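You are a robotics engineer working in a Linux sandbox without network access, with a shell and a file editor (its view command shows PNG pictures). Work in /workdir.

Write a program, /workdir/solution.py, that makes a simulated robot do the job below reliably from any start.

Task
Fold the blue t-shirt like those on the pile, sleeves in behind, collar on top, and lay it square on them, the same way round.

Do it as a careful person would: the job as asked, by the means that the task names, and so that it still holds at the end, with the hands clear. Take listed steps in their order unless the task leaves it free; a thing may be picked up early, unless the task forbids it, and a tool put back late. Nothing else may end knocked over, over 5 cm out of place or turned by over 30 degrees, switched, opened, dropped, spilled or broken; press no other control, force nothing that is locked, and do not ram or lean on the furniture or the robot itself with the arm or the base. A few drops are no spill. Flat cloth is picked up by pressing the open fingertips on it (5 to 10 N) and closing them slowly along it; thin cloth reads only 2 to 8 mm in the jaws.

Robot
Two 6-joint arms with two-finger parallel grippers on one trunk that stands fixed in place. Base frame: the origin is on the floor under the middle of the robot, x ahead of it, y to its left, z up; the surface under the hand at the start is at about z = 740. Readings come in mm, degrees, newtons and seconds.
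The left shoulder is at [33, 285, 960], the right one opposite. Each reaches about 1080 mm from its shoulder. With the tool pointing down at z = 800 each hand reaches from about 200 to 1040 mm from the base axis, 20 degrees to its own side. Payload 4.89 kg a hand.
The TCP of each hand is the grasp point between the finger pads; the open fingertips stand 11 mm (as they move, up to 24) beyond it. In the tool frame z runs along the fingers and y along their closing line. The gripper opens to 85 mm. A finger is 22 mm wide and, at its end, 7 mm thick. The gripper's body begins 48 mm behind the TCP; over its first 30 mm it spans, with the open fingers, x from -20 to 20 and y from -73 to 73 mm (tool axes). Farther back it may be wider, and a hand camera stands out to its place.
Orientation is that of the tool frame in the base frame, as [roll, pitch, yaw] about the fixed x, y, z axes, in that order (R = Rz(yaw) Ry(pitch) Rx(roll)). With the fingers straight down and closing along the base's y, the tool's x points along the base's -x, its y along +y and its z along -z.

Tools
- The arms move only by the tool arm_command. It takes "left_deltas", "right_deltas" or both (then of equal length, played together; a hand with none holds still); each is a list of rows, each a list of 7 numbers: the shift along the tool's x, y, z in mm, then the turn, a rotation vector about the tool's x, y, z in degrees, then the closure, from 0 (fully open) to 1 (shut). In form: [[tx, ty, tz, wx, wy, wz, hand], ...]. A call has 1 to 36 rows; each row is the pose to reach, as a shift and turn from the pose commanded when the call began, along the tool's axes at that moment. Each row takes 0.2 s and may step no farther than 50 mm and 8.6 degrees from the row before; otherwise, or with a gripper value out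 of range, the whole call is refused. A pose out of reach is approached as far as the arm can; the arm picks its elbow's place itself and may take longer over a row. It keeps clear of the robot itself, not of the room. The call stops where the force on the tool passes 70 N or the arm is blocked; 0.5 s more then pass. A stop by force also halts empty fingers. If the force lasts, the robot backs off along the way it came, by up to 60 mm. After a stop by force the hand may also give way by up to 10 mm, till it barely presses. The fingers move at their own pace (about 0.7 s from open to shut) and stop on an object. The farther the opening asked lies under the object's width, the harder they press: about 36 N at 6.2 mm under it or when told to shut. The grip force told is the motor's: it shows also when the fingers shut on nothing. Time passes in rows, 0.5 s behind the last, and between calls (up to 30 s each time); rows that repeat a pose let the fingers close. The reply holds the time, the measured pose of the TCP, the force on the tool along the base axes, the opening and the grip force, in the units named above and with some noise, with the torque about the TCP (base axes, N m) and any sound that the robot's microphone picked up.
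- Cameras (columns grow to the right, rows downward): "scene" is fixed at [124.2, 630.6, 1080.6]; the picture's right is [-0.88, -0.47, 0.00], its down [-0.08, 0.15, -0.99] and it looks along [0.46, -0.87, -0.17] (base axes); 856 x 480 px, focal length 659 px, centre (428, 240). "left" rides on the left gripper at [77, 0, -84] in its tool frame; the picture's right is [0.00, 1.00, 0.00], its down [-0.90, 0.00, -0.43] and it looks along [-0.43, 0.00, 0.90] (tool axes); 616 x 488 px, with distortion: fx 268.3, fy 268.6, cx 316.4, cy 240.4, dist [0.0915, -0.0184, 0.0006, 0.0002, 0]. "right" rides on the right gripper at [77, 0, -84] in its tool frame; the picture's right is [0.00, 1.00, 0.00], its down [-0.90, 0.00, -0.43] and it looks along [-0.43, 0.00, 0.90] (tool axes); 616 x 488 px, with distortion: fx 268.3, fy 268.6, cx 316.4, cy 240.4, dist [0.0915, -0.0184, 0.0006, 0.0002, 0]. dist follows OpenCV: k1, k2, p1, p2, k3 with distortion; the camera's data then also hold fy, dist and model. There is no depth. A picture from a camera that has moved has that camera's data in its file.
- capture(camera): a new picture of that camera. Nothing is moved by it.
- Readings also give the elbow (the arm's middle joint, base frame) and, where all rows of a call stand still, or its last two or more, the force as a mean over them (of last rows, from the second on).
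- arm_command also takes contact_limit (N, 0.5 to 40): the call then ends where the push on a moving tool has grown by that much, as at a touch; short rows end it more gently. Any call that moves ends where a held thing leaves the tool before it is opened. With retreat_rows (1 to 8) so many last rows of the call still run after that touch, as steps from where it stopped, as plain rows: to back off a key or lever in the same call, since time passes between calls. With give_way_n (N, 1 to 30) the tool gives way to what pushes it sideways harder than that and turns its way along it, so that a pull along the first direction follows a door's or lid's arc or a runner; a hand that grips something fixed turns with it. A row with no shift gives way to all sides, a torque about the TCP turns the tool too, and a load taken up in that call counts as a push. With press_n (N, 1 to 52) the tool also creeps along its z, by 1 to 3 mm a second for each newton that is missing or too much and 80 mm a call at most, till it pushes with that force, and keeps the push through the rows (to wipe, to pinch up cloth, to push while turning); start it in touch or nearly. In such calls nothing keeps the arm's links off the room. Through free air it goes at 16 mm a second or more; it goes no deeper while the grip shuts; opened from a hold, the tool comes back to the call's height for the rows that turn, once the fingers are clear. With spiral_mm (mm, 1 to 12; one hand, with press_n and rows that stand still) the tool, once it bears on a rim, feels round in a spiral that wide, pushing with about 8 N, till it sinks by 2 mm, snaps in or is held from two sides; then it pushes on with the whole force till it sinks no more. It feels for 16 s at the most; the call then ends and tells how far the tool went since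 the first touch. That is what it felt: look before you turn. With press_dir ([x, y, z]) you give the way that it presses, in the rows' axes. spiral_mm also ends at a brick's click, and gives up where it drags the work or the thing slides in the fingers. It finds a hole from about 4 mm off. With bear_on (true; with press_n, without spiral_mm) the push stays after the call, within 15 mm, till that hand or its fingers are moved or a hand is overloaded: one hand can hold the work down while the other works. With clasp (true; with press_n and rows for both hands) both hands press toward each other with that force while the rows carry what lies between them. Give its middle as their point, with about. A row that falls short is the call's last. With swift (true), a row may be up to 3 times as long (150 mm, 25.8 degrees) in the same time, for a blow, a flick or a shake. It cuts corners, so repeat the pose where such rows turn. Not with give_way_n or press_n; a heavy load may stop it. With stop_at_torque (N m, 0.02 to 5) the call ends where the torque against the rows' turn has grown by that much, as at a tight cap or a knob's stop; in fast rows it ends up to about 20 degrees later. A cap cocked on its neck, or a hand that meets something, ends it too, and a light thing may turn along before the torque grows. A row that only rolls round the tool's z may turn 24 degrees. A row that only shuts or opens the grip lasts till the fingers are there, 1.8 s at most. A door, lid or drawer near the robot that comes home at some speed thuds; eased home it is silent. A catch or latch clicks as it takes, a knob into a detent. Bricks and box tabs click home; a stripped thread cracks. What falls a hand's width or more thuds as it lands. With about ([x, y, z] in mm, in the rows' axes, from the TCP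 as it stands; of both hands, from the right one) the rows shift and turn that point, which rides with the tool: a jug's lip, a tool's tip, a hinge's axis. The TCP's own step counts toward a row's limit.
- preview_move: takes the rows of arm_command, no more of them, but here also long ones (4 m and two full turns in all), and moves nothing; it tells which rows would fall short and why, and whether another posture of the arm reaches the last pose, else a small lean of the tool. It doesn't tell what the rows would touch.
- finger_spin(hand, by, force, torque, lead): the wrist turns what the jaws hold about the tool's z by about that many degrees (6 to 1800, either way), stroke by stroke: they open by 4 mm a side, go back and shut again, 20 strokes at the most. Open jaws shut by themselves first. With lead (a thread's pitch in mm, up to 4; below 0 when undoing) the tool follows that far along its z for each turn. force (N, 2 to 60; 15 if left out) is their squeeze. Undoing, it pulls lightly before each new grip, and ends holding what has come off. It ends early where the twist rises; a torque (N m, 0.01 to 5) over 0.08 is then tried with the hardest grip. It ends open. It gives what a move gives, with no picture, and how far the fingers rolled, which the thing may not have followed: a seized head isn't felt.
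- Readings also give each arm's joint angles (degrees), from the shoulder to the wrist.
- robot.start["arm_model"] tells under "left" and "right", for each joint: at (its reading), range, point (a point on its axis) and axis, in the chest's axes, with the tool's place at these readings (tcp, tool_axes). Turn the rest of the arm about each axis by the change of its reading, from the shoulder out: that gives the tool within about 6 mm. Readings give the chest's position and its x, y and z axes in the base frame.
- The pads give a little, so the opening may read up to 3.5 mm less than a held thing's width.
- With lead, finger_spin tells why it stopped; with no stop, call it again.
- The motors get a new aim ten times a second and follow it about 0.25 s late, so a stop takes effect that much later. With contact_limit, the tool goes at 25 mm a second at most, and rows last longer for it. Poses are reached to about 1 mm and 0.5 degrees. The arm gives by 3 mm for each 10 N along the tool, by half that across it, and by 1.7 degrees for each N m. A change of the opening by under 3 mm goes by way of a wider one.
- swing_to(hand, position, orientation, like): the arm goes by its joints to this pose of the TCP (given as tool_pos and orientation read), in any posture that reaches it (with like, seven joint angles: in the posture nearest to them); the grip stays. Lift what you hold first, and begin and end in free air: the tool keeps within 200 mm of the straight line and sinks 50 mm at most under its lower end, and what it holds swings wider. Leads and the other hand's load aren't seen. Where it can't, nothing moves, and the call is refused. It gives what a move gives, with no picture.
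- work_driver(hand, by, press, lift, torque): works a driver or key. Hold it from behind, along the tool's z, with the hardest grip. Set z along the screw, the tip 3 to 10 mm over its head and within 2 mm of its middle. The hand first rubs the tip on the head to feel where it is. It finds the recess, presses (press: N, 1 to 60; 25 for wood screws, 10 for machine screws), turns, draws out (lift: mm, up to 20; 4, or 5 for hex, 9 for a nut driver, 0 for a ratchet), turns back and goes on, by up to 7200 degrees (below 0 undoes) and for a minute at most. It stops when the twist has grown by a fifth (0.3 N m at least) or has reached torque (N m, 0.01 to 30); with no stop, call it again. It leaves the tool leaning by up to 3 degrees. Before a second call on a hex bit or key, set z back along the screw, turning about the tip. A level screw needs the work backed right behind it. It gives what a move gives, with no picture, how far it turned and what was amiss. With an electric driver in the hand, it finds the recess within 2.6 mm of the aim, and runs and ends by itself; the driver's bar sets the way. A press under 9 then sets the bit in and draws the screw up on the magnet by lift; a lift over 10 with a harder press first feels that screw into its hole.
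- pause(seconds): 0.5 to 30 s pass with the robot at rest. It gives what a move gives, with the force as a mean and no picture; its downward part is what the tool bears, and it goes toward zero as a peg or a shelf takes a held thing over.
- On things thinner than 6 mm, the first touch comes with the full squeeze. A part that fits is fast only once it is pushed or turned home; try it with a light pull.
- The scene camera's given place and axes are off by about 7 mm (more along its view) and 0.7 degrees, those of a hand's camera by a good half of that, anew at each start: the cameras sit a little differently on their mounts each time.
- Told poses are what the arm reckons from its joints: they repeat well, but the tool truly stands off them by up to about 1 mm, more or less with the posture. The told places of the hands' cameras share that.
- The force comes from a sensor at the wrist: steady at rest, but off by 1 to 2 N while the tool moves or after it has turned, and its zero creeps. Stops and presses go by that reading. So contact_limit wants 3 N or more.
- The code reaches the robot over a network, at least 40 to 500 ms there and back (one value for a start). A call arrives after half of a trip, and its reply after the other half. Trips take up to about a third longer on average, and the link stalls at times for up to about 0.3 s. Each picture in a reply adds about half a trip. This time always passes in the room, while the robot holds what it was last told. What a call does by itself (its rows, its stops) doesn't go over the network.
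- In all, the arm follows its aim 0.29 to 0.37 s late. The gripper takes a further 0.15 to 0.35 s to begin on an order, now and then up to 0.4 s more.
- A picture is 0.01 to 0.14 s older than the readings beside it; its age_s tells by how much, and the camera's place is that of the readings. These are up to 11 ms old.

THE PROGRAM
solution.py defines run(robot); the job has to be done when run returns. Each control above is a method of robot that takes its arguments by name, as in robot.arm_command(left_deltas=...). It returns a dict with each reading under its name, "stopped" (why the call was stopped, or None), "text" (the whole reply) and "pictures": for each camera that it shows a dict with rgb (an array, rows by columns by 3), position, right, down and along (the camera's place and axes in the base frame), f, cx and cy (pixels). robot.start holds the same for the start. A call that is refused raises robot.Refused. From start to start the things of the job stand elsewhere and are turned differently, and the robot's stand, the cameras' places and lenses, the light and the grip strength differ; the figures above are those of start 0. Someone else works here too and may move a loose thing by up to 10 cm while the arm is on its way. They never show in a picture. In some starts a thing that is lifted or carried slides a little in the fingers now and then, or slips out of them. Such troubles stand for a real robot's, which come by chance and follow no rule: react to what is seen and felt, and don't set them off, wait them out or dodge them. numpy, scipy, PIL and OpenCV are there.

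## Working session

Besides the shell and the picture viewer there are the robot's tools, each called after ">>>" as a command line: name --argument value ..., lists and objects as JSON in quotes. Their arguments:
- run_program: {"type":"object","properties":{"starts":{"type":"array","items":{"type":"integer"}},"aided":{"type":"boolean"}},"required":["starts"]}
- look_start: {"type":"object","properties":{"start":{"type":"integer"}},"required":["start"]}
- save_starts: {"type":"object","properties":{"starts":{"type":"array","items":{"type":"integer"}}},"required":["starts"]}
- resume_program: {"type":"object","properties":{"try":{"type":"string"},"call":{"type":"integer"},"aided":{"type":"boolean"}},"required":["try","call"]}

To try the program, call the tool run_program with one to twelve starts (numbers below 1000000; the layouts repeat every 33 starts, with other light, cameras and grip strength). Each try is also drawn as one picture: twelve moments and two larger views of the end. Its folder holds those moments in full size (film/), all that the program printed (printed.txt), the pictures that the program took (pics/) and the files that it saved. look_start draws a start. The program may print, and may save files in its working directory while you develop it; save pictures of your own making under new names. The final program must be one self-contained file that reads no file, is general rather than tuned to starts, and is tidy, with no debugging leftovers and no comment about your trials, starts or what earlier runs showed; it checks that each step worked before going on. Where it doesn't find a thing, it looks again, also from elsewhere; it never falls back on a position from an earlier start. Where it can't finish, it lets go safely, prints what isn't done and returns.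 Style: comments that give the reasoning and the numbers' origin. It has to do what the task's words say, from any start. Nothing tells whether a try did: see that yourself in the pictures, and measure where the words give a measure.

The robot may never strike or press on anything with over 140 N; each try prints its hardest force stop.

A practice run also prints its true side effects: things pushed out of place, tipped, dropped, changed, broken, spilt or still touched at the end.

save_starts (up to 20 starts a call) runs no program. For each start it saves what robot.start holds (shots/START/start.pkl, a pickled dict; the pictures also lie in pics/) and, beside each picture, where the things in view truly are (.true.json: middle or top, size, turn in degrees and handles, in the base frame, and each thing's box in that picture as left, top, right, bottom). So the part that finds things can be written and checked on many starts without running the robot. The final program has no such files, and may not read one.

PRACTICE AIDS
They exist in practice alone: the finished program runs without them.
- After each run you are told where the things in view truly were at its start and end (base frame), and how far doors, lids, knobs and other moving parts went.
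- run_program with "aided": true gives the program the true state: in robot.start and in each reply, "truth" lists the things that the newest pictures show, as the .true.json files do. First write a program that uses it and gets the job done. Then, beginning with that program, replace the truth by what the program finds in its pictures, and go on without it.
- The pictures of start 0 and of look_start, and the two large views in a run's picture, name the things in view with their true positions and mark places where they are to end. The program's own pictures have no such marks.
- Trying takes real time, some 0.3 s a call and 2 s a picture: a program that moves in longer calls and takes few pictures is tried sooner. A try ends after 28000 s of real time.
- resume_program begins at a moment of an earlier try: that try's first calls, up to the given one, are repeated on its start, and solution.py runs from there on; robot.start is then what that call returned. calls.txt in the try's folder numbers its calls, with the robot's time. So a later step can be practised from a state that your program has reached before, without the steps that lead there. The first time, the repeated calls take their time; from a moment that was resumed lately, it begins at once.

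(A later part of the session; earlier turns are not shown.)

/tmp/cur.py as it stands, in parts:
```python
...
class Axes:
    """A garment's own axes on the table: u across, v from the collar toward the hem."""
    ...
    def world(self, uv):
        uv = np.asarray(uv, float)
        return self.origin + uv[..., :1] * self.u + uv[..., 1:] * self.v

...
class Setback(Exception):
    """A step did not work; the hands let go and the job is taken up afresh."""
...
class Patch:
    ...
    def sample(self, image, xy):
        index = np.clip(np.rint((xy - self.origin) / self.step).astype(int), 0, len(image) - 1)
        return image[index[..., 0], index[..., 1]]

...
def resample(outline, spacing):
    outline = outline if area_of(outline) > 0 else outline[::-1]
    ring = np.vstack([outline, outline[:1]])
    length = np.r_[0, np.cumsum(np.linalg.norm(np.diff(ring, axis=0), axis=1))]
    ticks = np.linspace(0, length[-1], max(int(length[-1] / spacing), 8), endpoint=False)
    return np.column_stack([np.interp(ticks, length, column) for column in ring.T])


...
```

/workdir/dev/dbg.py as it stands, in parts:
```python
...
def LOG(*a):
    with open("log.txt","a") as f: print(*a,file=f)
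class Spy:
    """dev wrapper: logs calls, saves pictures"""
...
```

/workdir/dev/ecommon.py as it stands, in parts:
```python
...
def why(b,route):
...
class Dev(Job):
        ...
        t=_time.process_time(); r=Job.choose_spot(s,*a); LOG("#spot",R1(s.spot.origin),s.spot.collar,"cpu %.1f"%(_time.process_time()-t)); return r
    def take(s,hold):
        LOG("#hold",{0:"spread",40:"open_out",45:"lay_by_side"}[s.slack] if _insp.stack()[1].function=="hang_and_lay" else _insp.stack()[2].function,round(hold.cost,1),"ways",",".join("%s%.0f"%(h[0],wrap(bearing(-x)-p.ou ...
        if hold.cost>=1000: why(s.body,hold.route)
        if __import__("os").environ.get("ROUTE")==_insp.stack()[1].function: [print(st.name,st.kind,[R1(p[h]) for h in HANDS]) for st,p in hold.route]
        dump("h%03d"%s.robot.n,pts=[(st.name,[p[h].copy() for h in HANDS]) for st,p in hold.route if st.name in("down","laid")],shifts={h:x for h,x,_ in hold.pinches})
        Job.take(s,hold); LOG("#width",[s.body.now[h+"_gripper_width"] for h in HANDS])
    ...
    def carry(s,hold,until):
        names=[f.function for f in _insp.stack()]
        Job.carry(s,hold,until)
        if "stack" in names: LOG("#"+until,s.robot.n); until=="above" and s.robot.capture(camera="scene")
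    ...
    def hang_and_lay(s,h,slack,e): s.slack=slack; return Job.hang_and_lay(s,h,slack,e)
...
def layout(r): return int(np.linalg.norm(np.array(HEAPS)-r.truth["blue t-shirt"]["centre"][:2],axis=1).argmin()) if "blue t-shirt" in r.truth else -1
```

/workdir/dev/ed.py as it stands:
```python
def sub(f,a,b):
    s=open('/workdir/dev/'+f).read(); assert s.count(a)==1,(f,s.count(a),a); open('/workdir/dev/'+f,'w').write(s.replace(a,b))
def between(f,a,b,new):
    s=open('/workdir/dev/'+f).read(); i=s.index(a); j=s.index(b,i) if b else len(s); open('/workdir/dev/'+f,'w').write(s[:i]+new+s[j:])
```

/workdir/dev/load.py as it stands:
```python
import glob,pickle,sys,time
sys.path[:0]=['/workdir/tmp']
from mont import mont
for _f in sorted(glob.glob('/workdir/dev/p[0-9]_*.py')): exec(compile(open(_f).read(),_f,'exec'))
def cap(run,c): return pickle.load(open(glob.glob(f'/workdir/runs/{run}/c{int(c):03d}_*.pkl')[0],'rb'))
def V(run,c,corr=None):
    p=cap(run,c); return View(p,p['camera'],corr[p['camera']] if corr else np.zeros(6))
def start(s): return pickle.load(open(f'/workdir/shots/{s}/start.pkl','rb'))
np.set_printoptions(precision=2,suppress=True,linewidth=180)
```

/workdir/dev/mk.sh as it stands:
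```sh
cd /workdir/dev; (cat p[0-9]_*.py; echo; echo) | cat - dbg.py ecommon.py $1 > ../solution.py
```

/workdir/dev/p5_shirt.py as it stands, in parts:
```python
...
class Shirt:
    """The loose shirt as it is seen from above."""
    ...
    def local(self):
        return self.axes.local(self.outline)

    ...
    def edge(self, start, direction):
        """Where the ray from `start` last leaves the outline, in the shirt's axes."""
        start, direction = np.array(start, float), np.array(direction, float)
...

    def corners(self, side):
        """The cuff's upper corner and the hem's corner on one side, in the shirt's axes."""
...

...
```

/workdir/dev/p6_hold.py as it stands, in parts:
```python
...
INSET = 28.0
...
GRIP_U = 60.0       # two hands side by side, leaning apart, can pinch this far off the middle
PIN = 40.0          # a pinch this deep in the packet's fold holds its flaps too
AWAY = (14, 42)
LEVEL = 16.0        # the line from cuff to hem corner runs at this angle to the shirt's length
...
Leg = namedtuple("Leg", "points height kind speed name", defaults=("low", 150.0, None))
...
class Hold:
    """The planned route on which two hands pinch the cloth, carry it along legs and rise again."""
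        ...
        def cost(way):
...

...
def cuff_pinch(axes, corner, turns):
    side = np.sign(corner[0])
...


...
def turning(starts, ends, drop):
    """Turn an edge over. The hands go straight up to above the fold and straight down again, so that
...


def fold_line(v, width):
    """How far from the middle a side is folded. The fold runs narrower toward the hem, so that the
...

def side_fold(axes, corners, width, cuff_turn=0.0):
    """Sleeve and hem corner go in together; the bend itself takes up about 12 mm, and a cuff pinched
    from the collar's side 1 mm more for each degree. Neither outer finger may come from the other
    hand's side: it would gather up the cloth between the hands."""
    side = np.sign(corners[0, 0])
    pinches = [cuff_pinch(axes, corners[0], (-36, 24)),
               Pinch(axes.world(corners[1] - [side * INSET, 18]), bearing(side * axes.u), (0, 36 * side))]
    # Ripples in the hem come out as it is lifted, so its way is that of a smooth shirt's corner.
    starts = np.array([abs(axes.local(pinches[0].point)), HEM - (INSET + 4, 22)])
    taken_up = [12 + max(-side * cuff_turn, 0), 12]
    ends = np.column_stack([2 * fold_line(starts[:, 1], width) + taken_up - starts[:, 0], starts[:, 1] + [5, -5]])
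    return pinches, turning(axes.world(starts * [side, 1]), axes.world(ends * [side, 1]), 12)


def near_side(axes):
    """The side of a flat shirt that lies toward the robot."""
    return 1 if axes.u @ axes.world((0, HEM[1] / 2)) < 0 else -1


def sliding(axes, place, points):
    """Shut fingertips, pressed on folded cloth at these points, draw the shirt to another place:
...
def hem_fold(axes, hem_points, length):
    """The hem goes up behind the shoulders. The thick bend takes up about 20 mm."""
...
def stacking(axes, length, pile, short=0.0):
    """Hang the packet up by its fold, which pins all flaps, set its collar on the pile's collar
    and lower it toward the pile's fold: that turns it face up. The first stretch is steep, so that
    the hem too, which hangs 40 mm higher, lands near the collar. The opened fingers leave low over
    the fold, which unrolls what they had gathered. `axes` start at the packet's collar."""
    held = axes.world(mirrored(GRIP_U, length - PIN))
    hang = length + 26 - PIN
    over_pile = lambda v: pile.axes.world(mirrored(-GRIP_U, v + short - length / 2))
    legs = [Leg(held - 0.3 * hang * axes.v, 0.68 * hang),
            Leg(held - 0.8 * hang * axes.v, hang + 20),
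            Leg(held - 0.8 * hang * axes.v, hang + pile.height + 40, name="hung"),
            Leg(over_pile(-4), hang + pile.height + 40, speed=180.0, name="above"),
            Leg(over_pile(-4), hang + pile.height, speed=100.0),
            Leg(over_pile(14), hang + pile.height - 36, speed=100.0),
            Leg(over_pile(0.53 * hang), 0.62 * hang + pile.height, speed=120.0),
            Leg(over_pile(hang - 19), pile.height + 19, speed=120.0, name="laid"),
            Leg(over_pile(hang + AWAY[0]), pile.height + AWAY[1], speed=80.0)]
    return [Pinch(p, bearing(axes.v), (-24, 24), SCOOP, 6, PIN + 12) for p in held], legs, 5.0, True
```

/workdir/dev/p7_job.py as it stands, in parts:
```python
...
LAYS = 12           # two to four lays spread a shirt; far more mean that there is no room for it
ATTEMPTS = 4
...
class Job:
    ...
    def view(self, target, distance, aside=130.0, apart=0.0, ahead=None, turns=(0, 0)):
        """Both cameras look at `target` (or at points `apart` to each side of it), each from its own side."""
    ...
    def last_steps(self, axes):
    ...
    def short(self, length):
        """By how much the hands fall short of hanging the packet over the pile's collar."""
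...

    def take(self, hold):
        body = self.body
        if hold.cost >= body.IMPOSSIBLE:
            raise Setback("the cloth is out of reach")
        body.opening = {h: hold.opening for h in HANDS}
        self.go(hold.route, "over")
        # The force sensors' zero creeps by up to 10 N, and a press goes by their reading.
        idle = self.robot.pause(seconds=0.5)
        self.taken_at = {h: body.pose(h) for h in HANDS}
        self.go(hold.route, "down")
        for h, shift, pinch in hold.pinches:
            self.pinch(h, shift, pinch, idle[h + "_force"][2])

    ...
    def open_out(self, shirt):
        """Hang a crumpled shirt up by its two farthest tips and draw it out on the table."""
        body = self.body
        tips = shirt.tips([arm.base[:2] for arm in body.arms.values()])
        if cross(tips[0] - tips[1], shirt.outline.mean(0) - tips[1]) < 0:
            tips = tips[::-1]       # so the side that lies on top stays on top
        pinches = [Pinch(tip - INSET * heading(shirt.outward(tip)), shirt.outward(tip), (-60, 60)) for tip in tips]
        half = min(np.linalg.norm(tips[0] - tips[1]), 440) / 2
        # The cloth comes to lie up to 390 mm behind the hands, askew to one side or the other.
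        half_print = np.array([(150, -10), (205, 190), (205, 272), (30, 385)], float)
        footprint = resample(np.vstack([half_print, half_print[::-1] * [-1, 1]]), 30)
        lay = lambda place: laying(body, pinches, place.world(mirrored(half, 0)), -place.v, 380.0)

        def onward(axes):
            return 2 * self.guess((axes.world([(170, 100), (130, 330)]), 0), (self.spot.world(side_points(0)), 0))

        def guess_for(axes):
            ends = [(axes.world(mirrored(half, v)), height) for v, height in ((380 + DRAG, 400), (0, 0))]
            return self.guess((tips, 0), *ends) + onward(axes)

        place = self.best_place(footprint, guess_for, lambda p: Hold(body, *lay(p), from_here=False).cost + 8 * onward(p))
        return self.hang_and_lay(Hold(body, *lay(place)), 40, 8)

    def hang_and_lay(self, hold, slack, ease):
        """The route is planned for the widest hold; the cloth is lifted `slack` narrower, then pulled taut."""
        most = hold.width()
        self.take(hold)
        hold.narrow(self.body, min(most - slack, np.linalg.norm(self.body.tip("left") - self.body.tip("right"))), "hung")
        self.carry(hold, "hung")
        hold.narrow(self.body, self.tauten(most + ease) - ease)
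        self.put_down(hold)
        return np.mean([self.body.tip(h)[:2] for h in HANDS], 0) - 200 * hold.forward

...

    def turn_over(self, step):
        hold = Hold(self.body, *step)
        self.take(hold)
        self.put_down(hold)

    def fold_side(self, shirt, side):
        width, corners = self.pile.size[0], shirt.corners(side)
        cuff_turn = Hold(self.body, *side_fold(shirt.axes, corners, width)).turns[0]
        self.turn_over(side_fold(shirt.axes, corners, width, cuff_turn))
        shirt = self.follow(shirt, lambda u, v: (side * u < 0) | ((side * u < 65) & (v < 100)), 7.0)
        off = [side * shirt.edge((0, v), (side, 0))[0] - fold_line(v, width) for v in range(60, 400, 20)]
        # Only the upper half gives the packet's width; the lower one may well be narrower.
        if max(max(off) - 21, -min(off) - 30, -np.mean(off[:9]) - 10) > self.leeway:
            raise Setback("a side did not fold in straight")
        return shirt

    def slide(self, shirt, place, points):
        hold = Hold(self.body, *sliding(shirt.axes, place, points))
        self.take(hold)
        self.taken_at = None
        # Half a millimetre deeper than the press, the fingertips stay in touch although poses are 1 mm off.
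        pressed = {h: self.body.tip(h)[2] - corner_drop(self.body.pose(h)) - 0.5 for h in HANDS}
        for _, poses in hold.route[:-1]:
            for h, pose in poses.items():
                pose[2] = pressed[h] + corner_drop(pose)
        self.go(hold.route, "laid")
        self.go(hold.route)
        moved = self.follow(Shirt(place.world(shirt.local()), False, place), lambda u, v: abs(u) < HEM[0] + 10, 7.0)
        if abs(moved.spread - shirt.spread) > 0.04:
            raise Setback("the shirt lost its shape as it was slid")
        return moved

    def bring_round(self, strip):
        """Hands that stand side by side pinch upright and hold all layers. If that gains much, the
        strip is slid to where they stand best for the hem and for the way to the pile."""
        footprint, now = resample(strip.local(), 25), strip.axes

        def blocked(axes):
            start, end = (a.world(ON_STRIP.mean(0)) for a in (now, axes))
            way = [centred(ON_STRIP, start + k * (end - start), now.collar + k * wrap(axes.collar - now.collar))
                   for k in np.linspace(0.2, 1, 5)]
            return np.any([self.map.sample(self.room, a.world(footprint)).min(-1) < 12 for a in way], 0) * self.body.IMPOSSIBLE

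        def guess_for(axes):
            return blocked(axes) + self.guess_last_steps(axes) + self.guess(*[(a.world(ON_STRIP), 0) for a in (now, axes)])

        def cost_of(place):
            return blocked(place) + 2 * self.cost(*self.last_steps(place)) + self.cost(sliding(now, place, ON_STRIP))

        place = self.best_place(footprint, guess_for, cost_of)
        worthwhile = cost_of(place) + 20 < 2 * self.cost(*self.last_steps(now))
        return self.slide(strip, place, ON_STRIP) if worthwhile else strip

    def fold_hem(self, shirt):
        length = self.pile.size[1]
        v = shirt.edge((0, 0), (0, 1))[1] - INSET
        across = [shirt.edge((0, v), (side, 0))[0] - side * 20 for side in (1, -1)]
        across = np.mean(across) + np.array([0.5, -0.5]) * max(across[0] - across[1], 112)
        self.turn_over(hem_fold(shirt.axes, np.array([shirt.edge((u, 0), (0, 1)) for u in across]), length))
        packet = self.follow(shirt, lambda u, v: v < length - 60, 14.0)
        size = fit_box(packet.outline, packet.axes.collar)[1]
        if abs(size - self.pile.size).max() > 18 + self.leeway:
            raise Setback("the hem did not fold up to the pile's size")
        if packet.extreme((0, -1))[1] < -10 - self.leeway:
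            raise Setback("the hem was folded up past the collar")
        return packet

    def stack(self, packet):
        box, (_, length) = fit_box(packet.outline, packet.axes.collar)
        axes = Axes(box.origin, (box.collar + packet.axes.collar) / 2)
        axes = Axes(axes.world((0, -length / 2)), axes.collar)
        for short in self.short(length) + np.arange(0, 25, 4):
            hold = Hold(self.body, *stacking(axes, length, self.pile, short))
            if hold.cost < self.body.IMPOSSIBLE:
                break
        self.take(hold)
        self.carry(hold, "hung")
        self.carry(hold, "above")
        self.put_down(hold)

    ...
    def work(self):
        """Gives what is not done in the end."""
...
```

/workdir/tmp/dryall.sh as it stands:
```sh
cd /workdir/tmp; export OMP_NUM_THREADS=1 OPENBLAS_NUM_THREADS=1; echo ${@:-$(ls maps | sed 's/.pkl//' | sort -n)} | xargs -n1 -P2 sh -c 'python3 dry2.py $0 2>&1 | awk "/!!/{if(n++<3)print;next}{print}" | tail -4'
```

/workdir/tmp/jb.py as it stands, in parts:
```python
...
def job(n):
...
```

```bash
cd /workdir/dev; cat > /tmp/e.py <<'E'
from ed import *
f='p6_hold.py'
sub(f,'''over_pile(hang + AWAY[0]), pile.height + AWAY[1]''','''over_pile(hang + 14), pile.height + 36''')
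sub(f,'''AWAY = (14, 42)''','''AWAY = (28, 17)''')
between(f,'''def side_fold(''','''    side = np.sign(corners[0, 0])
    pinches = [cuff_pinch(axes, corners[0], (-36, 24))''','''def side_fold(axes, corners, width, turns=np.zeros(2)):
    """Sleeve and hem corner go in together; the bend itself takes up about 12 mm, and pinches that are
    turned take up more. Neither outer finger may come from the other hand's side: it would gather up
    the cloth between the hands. The opened fingers leave low, which tips the flap's curled end over."""
''')
between(f,'''    taken_up = [12''','''def near_side''','''    taken_up = 12 + np.maximum(side * turns * (-1.0, 0.5), 0)
    ends = np.column_stack([2 * fold_line(starts[:, 1], width) + taken_up - starts[:, 0], starts[:, 1] + [5, -5]])
    starts, ends, beyond = (axes.world(points * [side, 1]) for points in (starts, ends, ends - (15 + AWAY[0], 0)))
    return pinches, turning(starts, ends, 12) + [Leg(beyond, np.array([34, AWAY[1]]), speed=80.0)]


''')
f='p7_job.py'
sub(f,'''        cuff_turn = Hold(self.body, *side_fold(shirt.axes, corners, width)).turns[0]
        self.turn_over(side_fold(shirt.axes, corners, width, cuff_turn))''','''        turns = Hold(self.body, *side_fold(shirt.axes, corners, width)).turns
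        self.turn_over(side_fold(shirt.axes, corners, width, turns))''')
sub(f,'''        if abs(moved.spread - shirt.spread) > 0.04:
''','''        if not -0.04 < moved.spread - shirt.spread < 0.08:      # sliding draws small pleats out
''')
sub(f,'''        footprint, now = resample(strip.local(), 25), strip.axes
''','''        footprint, now = resample(strip.local(), 25), strip.axes
        room = lambda axes: self.map.sample(self.room, axes.world(footprint)).min(-1)
''')
sub(f,'''np.any([self.map.sample(self.room, a.world(footprint)).min(-1) < 12 for a in way], 0)''','''np.any([room(a) < min(12, room(now) - 4) for a in way], 0)''')
E
PYTHONPATH=. python3 /tmp/e.py; cat > e33.py <<'E'
def run(robot):
    global LAYS,ATTEMPTS,AWAY
    r=Spy(robot); LAYS,ATTEMPTS=8,1; n=layout(r)
    AWAY=(24,15) if n%2 else (24,21)
    LOG("#V",n,AWAY[1])
    Dev(r).work()
E
sh mk.sh e33.py; cd ../tmp; cat > t.py <<'E'
exec(open('jb.py').read().split("if __name__")[0])
s=job(10); k=pickle.load(open('../runs/039_start604/s172.pk','rb')); sh=Shirt(k['outline'],False,Axes(k['origin'],k['collar']))
print('room',s.map.sample(s.room,sh.outline).min(),[s.cost(x) for x in s.last_steps(sh.axes)])
def sl(strip,place,p): print('slide to',place.origin.round(),place.collar,[s.cost(x) for x in s.last_steps(place)])
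s.slide=sl; s.bring_round(sh)
E
python3 t.py
```

```text
room 20.396078054371138 [np.float64(63.26072612657518), np.float64(18.616664774039457)]
```

```bash
cd /workdir/tmp; cat > t.py <<'E'
exec(open('jb.py').read().split("if __name__")[0])
s=job(10); k=pickle.load(open('../runs/039_start604/s172.pk','rb')); shirt=Shirt(k['outline'],False,Axes(k['origin'],k['collar']))
s.pictures=lambda:[0]; s.view(shirt.middle,500.)
v = shirt.edge((0, 0), (0, 1))[1] - INSET
a0 = [shirt.edge((0, v), (side, 0))[0] - side * 20 for side in (1, -1)]; print(a0)
for w in(112,120,128,136):
    across = np.mean(a0) + np.array([0.5, -0.5]) * w; P=np.array([shirt.edge((u, 0), (0, 1)) for u in across])
    for Q in(P,np.c_[across,[P[:,1].mean()]*2]):
        h=Hold(s.body,*hem_fold(shirt.axes,Q,221)); print(w,Q.round().tolist(),round(h.cost),h.turns)
E
python3 t.py
```

```text
[np.float64(36.87134803161579), np.float64(-62.6687317856978)]
112 [[43.0, 420.0], [-69.0, 433.0]] 1056 [-36.   0.]
112 [[43.0, 426.0], [-69.0, 426.0]] 47 [-36.   0.]
120 [[47.0, 421.0], [-73.0, 433.0]] 55 [ 0. 12.]
120 [[47.0, 427.0], [-73.0, 427.0]] 47 [-36.   0.]
128 [[51.0, 421.0], [-77.0, 432.0]] 47 [0. 0.]
128 [[51.0, 426.0], [-77.0, 426.0]] 44 [ 36. -36.]
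136 [[55.0, 421.0], [-81.0, 430.0]] 47 [0. 0.]
136 [[55.0, 425.0], [-81.0, 425.0]] 42 [ 36. -36.]
```

```bash
cd /workdir/dev; cat > /tmp/e.py <<'E'
from ed import *
f='p7_job.py'
sub(f,'''    def take(self, hold):
        body = self.body
        if hold.cost >= body.IMPOSSIBLE:
            raise Setback("the cloth is out of reach")
''','''    def hold_for(self, *ways):
        """The hold for the first of these ways to do a step that the arms can manage."""
        for way in ways:
            hold = Hold(self.body, *way)
            if hold.cost < self.body.IMPOSSIBLE:
                return hold
        raise Setback("the cloth is out of reach")

    def take(self, hold):
        body = self.body
''')
sub(f,'''self.hang_and_lay(Hold(body, *lay(place)), 40, 8)''','''self.hang_and_lay(self.hold_for(lay(place)), 40, 8)''')
sub(f,'''    def turn_over(self, step):
        hold = Hold(self.body, *step)
''','''    def turn_over(self, *ways):
        hold = self.hold_for(*ways)
''')
sub(f,'''hold = Hold(self.body, *sliding(shirt.axes, place, points))''','''hold = self.hold_for(sliding(shirt.axes, place, points))''')
between(f,'''        across = [shirt.edge((0, v), (side, 0))[0] - side * 20''','''        packet = self.follow''','''        sides = np.array([shirt.edge((0, v), (side, 0))[0] for side in (1, -1)])

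        def way(apart):
            across = sides.mean() + np.array([0.5, -0.5]) * max(np.ptp(sides) - 40, apart)
            return hem_fold(shirt.axes, np.array([shirt.edge((u, 0), (0, 1)) for u in across]), length)

        self.turn_over(*map(way, 2 * GRIP_U + np.array([-8, 0, 8])))
''')
between(f,'''        for short in self.short(length) + np.arange(0, 25, 4):''','''        self.take(hold)
        self.carry(hold, "hung")
        self.carry(hold, "above")''','''        shorts = self.short(length) + np.arange(0, 25, 4)
        hold = self.hold_for(*(stacking(axes, length, self.pile, short) for short in shorts))
''')
sub('ecommon.py','''        if hold.cost>=1000: why(s.body,hold.route)
''','')
sub('ecommon.py','''    def take(s,hold):''','''    def hold_for(s,*w):
        try: return Job.hold_for(s,*w)
        except Setback: why(s.body,Hold(s.body,*w[0]).route); raise
    def take(s,hold):''')
E
PYTHONPATH=. python3 /tmp/e.py; sh mk.sh e33.py; cd ../tmp; SEED=1 sh dryall.sh 0 4 5 6
```

```text
0 13s [687, -271] 280.0 cpu 1.4 1.6 4.1 1.2 1.3 @220 0.9 4.9 8.7 t=159.6
4 17s [736, -374] 290.0 cpu 1.0 3.9 5.7 1.1 1.3 @220 1.0 6.8 5.8 t=163.4
5 18s [779, -489] 290.0 cpu 1.1 9.1 3.4 1.1 3.8 @200 1.3 4.9 5.3 t=162.4
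6 29s [710, -488] 280.0 cpu 1.3 5.4 16.0 1.3 1.2 @220 1.1 6.2 9.3 t=166.8
```

>>> run_program --starts '[627,628,630,631,632,633,635,641,644,651,652,657]' --aided true

```text
start 627: the program ran to its end; ended at 228 s after 99 calls; force stops 0; side effects: none; picture: runs/040_start627/film.png
truly, at the start (base frame, mm): blue t-shirt middle [524.0, -29.0, 766.0], its own corners (two of the hem, then the upper outer ends) [[538.0, -41.0, 741.0], [527.0, 25.0, 741.0], [520.0, 66.0, 745.0], [559.0, -121.0, 741.0]], the middle of its top edge [565.0, 79.0, 741.0], 24% lying open; folded blue t-shirt middle [499.0, 308.0, 792.0], turned -93.0 degrees; folded blue t-shirt middle [503.0, 299.0, 771.0], turned -92.0 degrees; folded blue t-shirt middle [508.0, 303.0, 750.0], turned -95.0 degrees; touch-up case middle [785.0, -445.0, 755.0], turned -90.0 degrees
truly, at the end (base frame, mm): blue t-shirt middle [691.0, -70.0, 746.0], its own corners (two of the hem, then the upper outer ends) [[598.0, 126.0, 767.0], [745.0, 168.0, 749.0], [910.0, -138.0, 751.0], [771.0, -151.0, 750.0]], the middle of its top edge [690.0, -273.0, 742.0], 69% lying open; folded blue t-shirt middle [499.0, 308.0, 792.0], turned -93.0 degrees; folded blue t-shirt middle [503.0, 299.0, 771.0], turned -92.0 degrees; folded blue t-shirt middle [508.0, 303.0, 750.0], turned -95.0 degrees; touch-up case middle [785.0, -445.0, 755.0], turned -90.0 degrees
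Setback: a side did not fold in straight.

start 628: the program ran to its end; ended at 330 s after 148 calls; force stops 0; side effects: none; picture: runs/040_start628/film.png
truly, at the start (base frame, mm): blue t-shirt middle [464.0, -84.0, 766.0], its own corners (two of the hem, then the upper outer ends) [[480.0, -95.0, 741.0], [461.0, -31.0, 741.0], [447.0, 9.0, 745.0], [511.0, -171.0, 741.0]], the middle of its top edge [490.0, 27.0, 741.0], 24% lying open; folded blue t-shirt middle [423.0, 244.0, 792.0], turned -101.0 degrees; folded blue t-shirt middle [425.0, 229.0, 771.0], turned -100.0 degrees; folded blue t-shirt middle [431.0, 236.0, 750.0], turned -103.0 degrees; touch-up case middle [685.0, -495.0, 755.0], turned -90.0 degrees
truly, at the end (base frame, mm): blue t-shirt middle [407.0, 246.0, 815.0], its own corners (two of the hem, then the upper outer ends) [[490.0, 256.0, 808.0], [465.0, 180.0, 809.0], [453.0, 291.0, 812.0], [448.0, 197.0, 822.0]], the middle of its top edge [532.0, 220.0, 804.0], 30% lying open; folded blue t-shirt middle [423.0, 244.0, 792.0], turned -101.0 degrees; folded blue t-shirt middle [425.0, 229.0, 771.0], turned -100.0 degrees; folded blue t-shirt middle [431.0, 236.0, 750.0], turned -103.0 degrees; touch-up case middle [685.0, -495.0, 755.0], turned -90.0 degrees

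start 630: the program ran to its end; ended at 375 s after 158 calls; force stops 0; side effects: none; picture: runs/040_start630/film.png
truly, at the start (base frame, mm): blue t-shirt middle [517.0, 12.0, 766.0], its own corners (two of the hem, then the upper outer ends) [[534.0, 4.0, 741.0], [508.0, 65.0, 741.0], [491.0, 103.0, 745.0], [573.0, -69.0, 741.0]], the middle of its top edge [531.0, 126.0, 741.0], 24% lying open; folded blue t-shirt middle [591.0, 350.0, 792.0], turned -94.0 degrees; folded blue t-shirt middle [594.0, 340.0, 771.0], turned -93.0 degrees; folded blue t-shirt middle [600.0, 344.0, 750.0], turned -96.0 degrees; touch-up case middle [785.0, -395.0, 755.0], turned -90.0 degrees; shoe brush middle [675.0, -545.0, 757.0], turned 2.0 degrees
truly, at the end (base frame, mm): blue t-shirt middle [574.0, 351.0, 816.0], its own corners (two of the hem, then the upper outer ends) [[667.0, 408.0, 808.0], [652.0, 306.0, 807.0], [604.0, 374.0, 811.0], [619.0, 325.0, 825.0]], the middle of its top edge [695.0, 349.0, 804.0], 29% lying open; folded blue t-shirt middle [591.0, 350.0, 792.0], turned -94.0 degrees; folded blue t-shirt middle [594.0, 340.0, 771.0], turned -93.0 degrees; folded blue t-shirt middle [600.0, 344.0, 750.0], turned -96.0 degrees; touch-up case middle [785.0, -395.0, 755.0], turned -90.0 degrees; shoe brush middle [675.0, -545.0, 757.0], turned 2.0 degrees

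start 631: the program ran to its end; ended at 370 s after 150 calls; force stops 0; side effects: none; picture: runs/040_start631/film.png
truly, at the start (base frame, mm): blue t-shirt middle [478.0, -126.0, 766.0], its own corners (two of the hem, then the upper outer ends) [[496.0, -130.0, 741.0], [456.0, -77.0, 741.0], [430.0, -44.0, 745.0], [552.0, -192.0, 741.0]], the middle of its top edge [465.0, -12.0, 741.0], 24% lying open; touch-up case middle [735.0, -545.0, 755.0], turned -90.0 degrees; folded blue t-shirt middle [462.0, 179.0, 792.0], turned -95.0 degrees; folded blue t-shirt middle [465.0, 169.0, 771.0], turned -93.0 degrees; folded blue t-shirt middle [471.0, 173.0, 750.0], turned -96.0 degrees; shoe brush middle [625.0, -695.0, 757.0], turned 2.0 degrees; cream jar middle [735.0, -702.0, 758.0], turned -90.0 degrees; wax crayon middle [659.0, -777.0, 766.0], turned -90.0 degrees; sole rubber middle [595.0, -770.0, 756.0], turned -94.0 degrees; wax crayon middle [707.0, -777.0, 766.0], turned -90.0 degrees; wax crayon middle [755.0, -777.0, 766.0], turned -90.0 degrees
truly, at the end (base frame, mm): blue t-shirt middle [447.0, 181.0, 815.0], its own corners (two of the hem, then the upper outer ends) [[522.0, 255.0, 809.0], [525.0, 159.0, 808.0], [498.0, 206.0, 808.0], [491.0, 146.0, 816.0]], the middle of its top edge [564.0, 172.0, 804.0], 29% lying open; touch-up case middle [735.0, -545.0, 755.0], turned -90.0 degrees; folded blue t-shirt middle [462.0, 179.0, 792.0], turned -95.0 degrees; folded blue t-shirt middle [465.0, 169.0, 771.0], turned -93.0 degrees; folded blue t-shirt middle [471.0, 173.0, 750.0], turned -96.0 degrees; shoe brush middle [625.0, -695.0, 757.0], turned 2.0 degrees; cream jar middle [735.0, -702.0, 758.0], turned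 -90.0 degrees; wax crayon middle [755.0, -777.0, 766.0], turned -90.0 degrees

start 632: the program ran to its end; ended at 215 s after 103 calls; force stops 0; side effects: none; picture: runs/040_start632/film.png
truly, at the start (base frame, mm): blue t-shirt middle [486.0, -219.0, 766.0], its own corners (two of the hem, then the upper outer ends) [[504.0, -224.0, 741.0], [465.0, -170.0, 741.0], [439.0, -137.0, 745.0], [559.0, -285.0, 741.0]], the middle of its top edge [473.0, -105.0, 741.0], 24% lying open; folded blue t-shirt middle [539.0, 84.0, 792.0], turned -107.0 degrees; folded blue t-shirt middle [539.0, 73.0, 771.0], turned -106.0 degrees; folded blue t-shirt middle [546.0, 79.0, 750.0], turned -109.0 degrees
truly, at the end (base frame, mm): blue t-shirt middle [769.0, -275.0, 745.0], its own corners (two of the hem, then the upper outer ends) [[656.0, -97.0, 756.0], [802.0, -31.0, 745.0], [1001.0, -316.0, 747.0], [839.0, -354.0, 754.0]], the middle of its top edge [798.0, -472.0, 742.0], 72% lying open; folded blue t-shirt middle [539.0, 84.0, 792.0], turned -107.0 degrees; folded blue t-shirt middle [539.0, 73.0, 771.0], turned -106.0 degrees; folded blue t-shirt middle [546.0, 79.0, 750.0], turned -109.0 degrees; touch-up case middle [685.0, -645.0, 755.0], turned -90.0 degrees
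Setback: a side did not fold in straight.

start 633: the program ran to its end; ended at 368 s after 147 calls; force stops 0; side effects: none; picture: runs/040_start633/film.png
truly, at the start (base frame, mm): blue t-shirt middle [558.0, -231.0, 766.0], its own corners (two of the hem, then the upper outer ends) [[576.0, -237.0, 741.0], [541.0, -180.0, 741.0], [518.0, -145.0, 745.0], [625.0, -303.0, 741.0]], the middle of its top edge [555.0, -116.0, 741.0], 24% lying open; folded blue t-shirt middle [512.0, 73.0, 792.0], turned -86.0 degrees; folded blue t-shirt middle [519.0, 70.0, 771.0], turned -85.0 degrees; folded blue t-shirt middle [524.0, 75.0, 750.0], turned -88.0 degrees; touch-up case middle [785.0, -645.0, 755.0], turned -90.0 degrees
truly, at the end (base frame, mm): blue t-shirt middle [493.0, 68.0, 817.0], its own corners (two of the hem, then the upper outer ends) [[563.0, 120.0, 815.0], [562.0, 51.0, 809.0], [525.0, 121.0, 820.0], [542.0, 41.0, 815.0]], the middle of its top edge [618.0, 53.0, 804.0], 28% lying open; folded blue t-shirt middle [512.0, 73.0, 792.0], turned -86.0 degrees; folded blue t-shirt middle [519.0, 70.0, 771.0], turned -85.0 degrees; folded blue t-shirt middle [524.0, 75.0, 750.0], turned -88.0 degrees; touch-up case middle [785.0, -645.0, 755.0], turned -90.0 degrees

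start 635: the program ran to its end; ended at 349 s after 151 calls; force stops 0; side effects: none; picture: runs/040_start635/film.png
truly, at the start (base frame, mm): blue t-shirt middle [501.0, -63.0, 766.0], its own corners (two of the hem, then the upper outer ends) [[518.0, -72.0, 741.0], [494.0, -10.0, 741.0], [478.0, 29.0, 745.0], [555.0, -146.0, 741.0]], the middle of its top edge [519.0, 50.0, 741.0], 24% lying open; folded blue t-shirt middle [567.0, 228.0, 792.0], turned -93.0 degrees; folded blue t-shirt middle [570.0, 219.0, 771.0], turned -92.0 degrees; folded blue t-shirt middle [575.0, 223.0, 750.0], turned -95.0 degrees; touch-up case middle [735.0, -495.0, 755.0], turned -90.0 degrees
truly, at the end (base frame, mm): blue t-shirt middle [554.0, 223.0, 815.0], its own corners (two of the hem, then the upper outer ends) [[634.0, 253.0, 814.0], [631.0, 186.0, 810.0], [577.0, 242.0, 815.0], [590.0, 172.0, 817.0]], the middle of its top edge [678.0, 212.0, 804.0], 29% lying open; folded blue t-shirt middle [566.0, 228.0, 792.0], turned -93.0 degrees; folded blue t-shirt middle [570.0, 219.0, 771.0], turned -92.0 degrees; folded blue t-shirt middle [575.0, 223.0, 750.0], turned -95.0 degrees; touch-up case middle [735.0, -495.0, 755.0], turned -90.0 degrees

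start 641: the program ran to its end; ended at 347 s after 149 calls; force stops 0; side effects: none; picture: runs/040_start641/film.png
truly, at the start (base frame, mm): blue t-shirt middle [394.0, -306.0, 766.0], its own corners (two of the hem, then the upper outer ends) [[411.0, -313.0, 741.0], [379.0, -255.0, 741.0], [359.0, -218.0, 745.0], [457.0, -382.0, 741.0]], the middle of its top edge [397.0, -191.0, 741.0], 24% lying open; folded blue t-shirt middle [411.0, 0.0, 792.0], turned -97.0 degrees; folded blue t-shirt middle [413.0, -13.0, 771.0], turned -96.0 degrees; folded blue t-shirt middle [419.0, -9.0, 750.0], turned -99.0 degrees; touch-up case middle [635.0, -745.0, 755.0], turned -90.0 degrees
truly, at the end (base frame, mm): blue t-shirt middle [656.0, -349.0, 744.0], its own corners (two of the hem, then the upper outer ends) [[449.0, -177.0, 752.0], [687.0, -108.0, 750.0], [915.0, -367.0, 756.0], [463.0, -524.0, 751.0]], the middle of its top edge [723.0, -533.0, 742.0], 94% lying open; folded blue t-shirt middle [411.0, 0.0, 792.0], turned -98.0 degrees; folded blue t-shirt middle [413.0, -13.0, 771.0], turned -96.0 degrees; folded blue t-shirt middle [419.0, -9.0, 750.0], turned -99.0 degrees; touch-up case middle [635.0, -745.0, 755.0], turned -90.0 degrees
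Setback: the shirt will not lie flat within reach.

start 644: the program ran to its end; ended at 431 s after 207 calls; force stops 0; side effects: none; picture: runs/040_start644/film.png
truly, at the start (base frame, mm): blue t-shirt middle [529.0, -119.0, 766.0], its own corners (two of the hem, then the upper outer ends) [[547.0, -124.0, 741.0], [510.0, -68.0, 741.0], [487.0, -34.0, 745.0], [599.0, -189.0, 741.0]], the middle of its top edge [523.0, -4.0, 741.0], 24% lying open; folded blue t-shirt middle [460.0, 124.0, 792.0], turned -94.0 degrees; folded blue t-shirt middle [463.0, 115.0, 771.0], turned -93.0 degrees; folded blue t-shirt middle [469.0, 118.0, 750.0], turned -95.0 degrees; touch-up case middle [735.0, -595.0, 755.0], turned -90.0 degrees; shoe brush middle [625.0, -745.0, 757.0], turned 2.0 degrees; cream jar middle [735.0, -752.0, 758.0], turned -90.0 degrees
truly, at the end (base frame, mm): blue t-shirt middle [442.0, 124.0, 816.0], its own corners (two of the hem, then the upper outer ends) [[489.0, 162.0, 807.0], [506.0, 88.0, 808.0], [489.0, 161.0, 814.0], [501.0, 100.0, 822.0]], the middle of its top edge [575.0, 94.0, 802.0], 31% lying open; folded blue t-shirt middle [460.0, 124.0, 792.0], turned -94.0 degrees; folded blue t-shirt middle [463.0, 115.0, 771.0], turned -93.0 degrees; folded blue t-shirt middle [469.0, 118.0, 750.0], turned -95.0 degrees; touch-up case middle [735.0, -595.0, 755.0], turned -90.0 degrees; shoe brush middle [625.0, -745.0, 757.0], turned 2.0 degrees; cream jar middle [735.0, -752.0, 758.0], turned -90.0 degrees

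start 651: the program ran to its end; ended at 398 s after 151 calls; force stops 0; side effects: none; picture: runs/040_start651/film.png
truly, at the start (base frame, mm): blue t-shirt middle [473.0, -185.0, 766.0], its own corners (two of the hem, then the upper outer ends) [[492.0, -185.0, 741.0], [441.0, -142.0, 741.0], [409.0, -115.0, 745.0], [559.0, -233.0, 741.0]], the middle of its top edge [435.0, -76.0, 741.0], 24% lying open; folded blue t-shirt middle [538.0, 64.0, 792.0], turned -72.0 degrees; touch-up case middle [685.0, -645.0, 755.0], turned -90.0 degrees; folded blue t-shirt middle [544.0, 58.0, 771.0], turned -71.0 degrees; folded blue t-shirt middle [548.0, 68.0, 750.0], turned -74.0 degrees; shoe brush middle [575.0, -795.0, 757.0], turned 2.0 degrees; cream jar middle [685.0, -802.0, 758.0], turned -90.0 degrees; sole rubber middle [545.0, -870.0, 756.0], turned -94.0 degrees
truly, at the end (base frame, mm): blue t-shirt middle [523.0, 60.0, 816.0], its own corners (two of the hem, then the upper outer ends) [[580.0, 119.0, 808.0], [608.0, 29.0, 812.0], [548.0, 104.0, 817.0], [572.0, 40.0, 819.0]], the middle of its top edge [647.0, 93.0, 804.0], 31% lying open; folded blue t-shirt middle [538.0, 64.0, 792.0], turned -72.0 degrees; touch-up case middle [685.0, -645.0, 755.0], turned -90.0 degrees; folded blue t-shirt middle [544.0, 58.0, 771.0], turned -71.0 degrees; folded blue t-shirt middle [548.0, 68.0, 750.0], turned -74.0 degrees; shoe brush middle [575.0, -795.0, 757.0], turned 2.0 degrees; cream jar middle [685.0, -802.0, 758.0], turned -90.0 degrees; sole rubber middle [545.0, -870.0, 756.0], turned -94.0 degrees

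start 652: the program ran to its end; ended at 51 s after 22 calls; force stops 0; side effects: none; picture: runs/040_start652/film.png
truly, at the start (base frame, mm): blue t-shirt middle [437.0, -137.0, 766.0], its own corners (two of the hem, then the upper outer ends) [[456.0, -141.0, 741.0], [415.0, -89.0, 741.0], [388.0, -56.0, 745.0], [512.0, -201.0, 741.0]], the middle of its top edge [421.0, -23.0, 741.0], 24% lying open; folded blue t-shirt middle [519.0, 173.0, 792.0], turned -92.0 degrees; folded blue t-shirt middle [523.0, 166.0, 771.0], turned -91.0 degrees; folded blue t-shirt middle [528.0, 169.0, 750.0], turned -93.0 degrees; touch-up case middle [685.0, -545.0, 755.0], turned -90.0 degrees
truly, at the end (base frame, mm): blue t-shirt middle [437.0, -137.0, 766.0], its own corners (two of the hem, then the upper outer ends) [[456.0, -141.0, 741.0], [415.0, -89.0, 741.0], [388.0, -56.0, 745.0], [512.0, -201.0, 741.0]], the middle of its top edge [421.0, -23.0, 741.0], 24% lying open; folded blue t-shirt middle [519.0, 173.0, 792.0], turned -92.0 degrees; folded blue t-shirt middle [523.0, 166.0, 771.0], turned -91.0 degrees; folded blue t-shirt middle [528.0, 169.0, 750.0], turned -93.0 degrees; touch-up case middle [685.0, -545.0, 755.0], turned -90.0 degrees
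Setback: no loose shirt is to be seen beside the pile.

start 657: the program ran to its end; ended at 325 s after 144 calls; force stops 0; side effects: none; picture: runs/040_start657/film.png
truly, at the start (base frame, mm): blue t-shirt middle [537.0, -164.0, 766.0], its own corners (two of the hem, then the upper outer ends) [[554.0, -173.0, 741.0], [528.0, -111.0, 741.0], [512.0, -72.0, 745.0], [592.0, -246.0, 741.0]], the middle of its top edge [553.0, -50.0, 741.0], 24% lying open; folded blue t-shirt middle [543.0, 168.0, 792.0], turned -89.0 degrees; folded blue t-shirt middle [549.0, 163.0, 771.0], turned -88.0 degrees; folded blue t-shirt middle [552.0, 167.0, 750.0], turned -91.0 degrees; touch-up case middle [735.0, -595.0, 755.0], turned -90.0 degrees; shoe brush middle [625.0, -745.0, 757.0], turned 2.0 degrees; cream jar middle [735.0, -752.0, 758.0], turned -90.0 degrees
truly, at the end (base frame, mm): blue t-shirt middle [526.0, 167.0, 815.0], its own corners (two of the hem, then the upper outer ends) [[599.0, 202.0, 809.0], [603.0, 129.0, 810.0], [570.0, 219.0, 822.0], [571.0, 133.0, 815.0]], the middle of its top edge [654.0, 172.0, 804.0], 30% lying open; folded blue t-shirt middle [543.0, 168.0, 792.0], turned -89.0 degrees; folded blue t-shirt middle [549.0, 163.0, 771.0], turned -88.0 degrees; folded blue t-shirt middle [552.0, 167.0, 750.0], turned -91.0 degrees; touch-up case middle [735.0, -595.0, 755.0], turned -90.0 degrees; shoe brush middle [625.0, -745.0, 757.0], turned 2.0 degrees; cream jar middle [735.0, -752.0, 758.0], turned -90.0 degrees
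```

```bash
cd /workdir/tmp; python3 sum.py 040 | cut -c1-330; python3 tr.py 040; python3 hc.py 040 | tail -19 | head -18 | tail -3;  python3 hc.py 040 | head -3; grep '^#' ../runs/040_start652/log.txt; rm -f a.png; python3 seq.py a1.png 200 6 -1 040_start627 040_start632;  python3 seq.py a2.png 200 6 -2 040_start628 040_start630 040_start631 040_start633 040_start635 040_start644; python3 seq.py a3.png 200 6 2,3,4,5,6,8 040_start641; python3 -c "
import cv2,numpy as np
cv2.imwrite('a.png',np.vstack([cv2.imread('a%d.png'%k) for k in(1,2,3)]))"
```

```text
627 V_0_21 .995/12D 1.004/10D 1.016/11D #! a side did not fold in straight retries 0
628 V_1_15 1.004/25D 1.010/12D W92:91 93:94 90:99 83:99 69:92 g0.0,0.0 W92:89 91:93 87:99 83:99 73:92 g2.8,4.0 L[219,221,222] g8.0,6.8 #! faults []  840 [[24,-66],[-55,-56],[51,-23],[-42,-36]][-4,-114] retries 0
630 V_3_15 .979/21D .982/19D 1.012/8D W98:91 99:93 95:94 90:89 75:85 g0.0,0.0 W96:91 97:94 95:94 92:91 80:86 g3.0,6.1 L[215,221,220] g8.0,7.6 #! faults []  836 [[64,-75],[-39,-66],[26,-14],[-22,-32]][6,-107] retries 0
631 V_4_21 .997/20D 1.004/12D W89:95 90:95 87:90 82:88 75:87 g0.0,0.0 W90:93 90:94 86:91 82:91 81:87 g4.0,2.9 L[225,224,219] g8.3,7.9 #! faults []  839 [[81,-56],[-15,-66],[30,-35],[-30,-33]][1,-104] retries 0
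632 V_5_15 .812/93D .995/25D 1.035/10D #! a side did not fold in straight retries 0
633 V_6_21 .887/42D .985/15D W81:91 88:94 84:95 84:90 77:81 g0.0,0.0 W81:89 87:94 84:97 85:91 80:81 g3.9,4.5 L[216,216,213] g8.4,7.6 #! faults []  844 [[43,-56],[-26,-49],[47,-18],[-34,-29]][-28,-105] retries 0
635 V_8_21 .979/15D 1.004/12D W93:91 91:92 89:92 85:90 70:81 g0.0,0.0 W94:90 91:92 89:94 86:94 78:81 g7.1,5.3 L[221,222,221] g8.1,7.1 #! faults []  833 [[31,-67],[-36,-68],[17,-11],[-52,-28]][-7,-114] retries 0
641 V_14_21 .832/90D .849/89D .912/49D .931/41D .954/37D .953/33D .975/29D #! the shirt will not lie flat within reach retries 0
644 V_17_15 .913/39D .948/30D .999/12D 1.008/16D 1.019/15D 1.018/11D W93:106 94:104 90:100 89:93 85:80 g0.0,0.0 W93:104 94:104 89:99 91:94 88:82 g5.3,6.3 L[221,224,224] g8.9,8.2 #! faults []  838 [[41,-29],[-31,-51],[40,-29],[-20,-45]][-21,-119] retries 0
651 V_24_21 .932/56D 1.010/11D W91:98 95:102 91:102 88:96 79:85 g0.0,0.0 W90:95 94:101 92:103 92:100 87:93 g7.2,6.8 L[217,221,225] g8.5,8.5 #! faults []  837 [[40,-58],[-54,-57],[35,-23],[-33,-26]][-5,-114] retries 0
652 V_25_15 #! no loose shirt is to be seen beside the pile retries 0
657 V_30_21 .938/37D .988/10D W88:88 88:92 85:91 81:91 70:90 g0.0,0.0 W88:88 87:93 84:92 81:92 71:92 g3.9,3.1 L[221,222,219] g6.8,7.3 #! faults []  837 [[32,-58],[-41,-60],[50,-29],[-36,-28]][1,-112] retries 0
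627 L0 @280 B(343!).995/12/18 s(343!)1.004/10/14 s(343!)1.016/11/13 |
628 L1 @290 B(343!)1.004/25/10 s(343!)1.010/12/10 |
630 L3 @280 B(344!).979/21/16 s(344!).982/19/14 s(343!)1.012/8/11 |
631 L4 @290 B(342).997/20/10 s(344!)1.004/12/8 |
632 L5 @290 B(284).812/93/41 A(344!).995/25/17 s(344!)1.035/10/12 |
633 L6 @280 B(259).887/42/22 A(344!).985/15/12 |
635 L8 @110 B(326).979/15/10 s(344!)1.004/12/13 |
641 L14 @290 B(343!).832/90/35 A(343!).849/89/30 s(343!).912/49/32 s(343!).931/41/25 B(343!).954/37/28 s(343!).953/33/24 s(344!).975/29/24 |
644 L17 @290 B(323).913/39/22 s(342!).948/30/24 s(344!).999/12/17 A(343!)1.008/16/16 s(343!)1.019/15/16 s(343!)1.018/11/14 |
651 L24 @290 B(259).932/56/11 A(342!)1.010/11/12 |
652 L25 |
657 L30 @270 B(338).938/37/14 s(343!).988/10/9 |
16
[ 41.  90.  83.  81.  20. 423.  15.   5.  61.  26.  37.   9.   8. -11.]
[16.  5.  6.  6.  8.  4.  4.  2.  6. 16. 12.  4.  1.  5.]
 81 631A z809 v-56 | fold  81  80  85 | corner  20 425  15 | pinch 4.0 u65 | packet  56  31  11 | g 8.3 lean -12
 64 630A z808 v-75 | fold  92  80  73 | corner   8 419  10 | pinch 3.0 u54 | packet   5  40   4 | g 8.0 lean -11
 55 628B z809 v-56 | fold  99  91  88 | corner  17 420  18 | pinch 4.0 u68 | packet  50  70   8 | g 6.8 lean -12
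#V 25 15
#! no loose shirt is to be seen beside the pile
```

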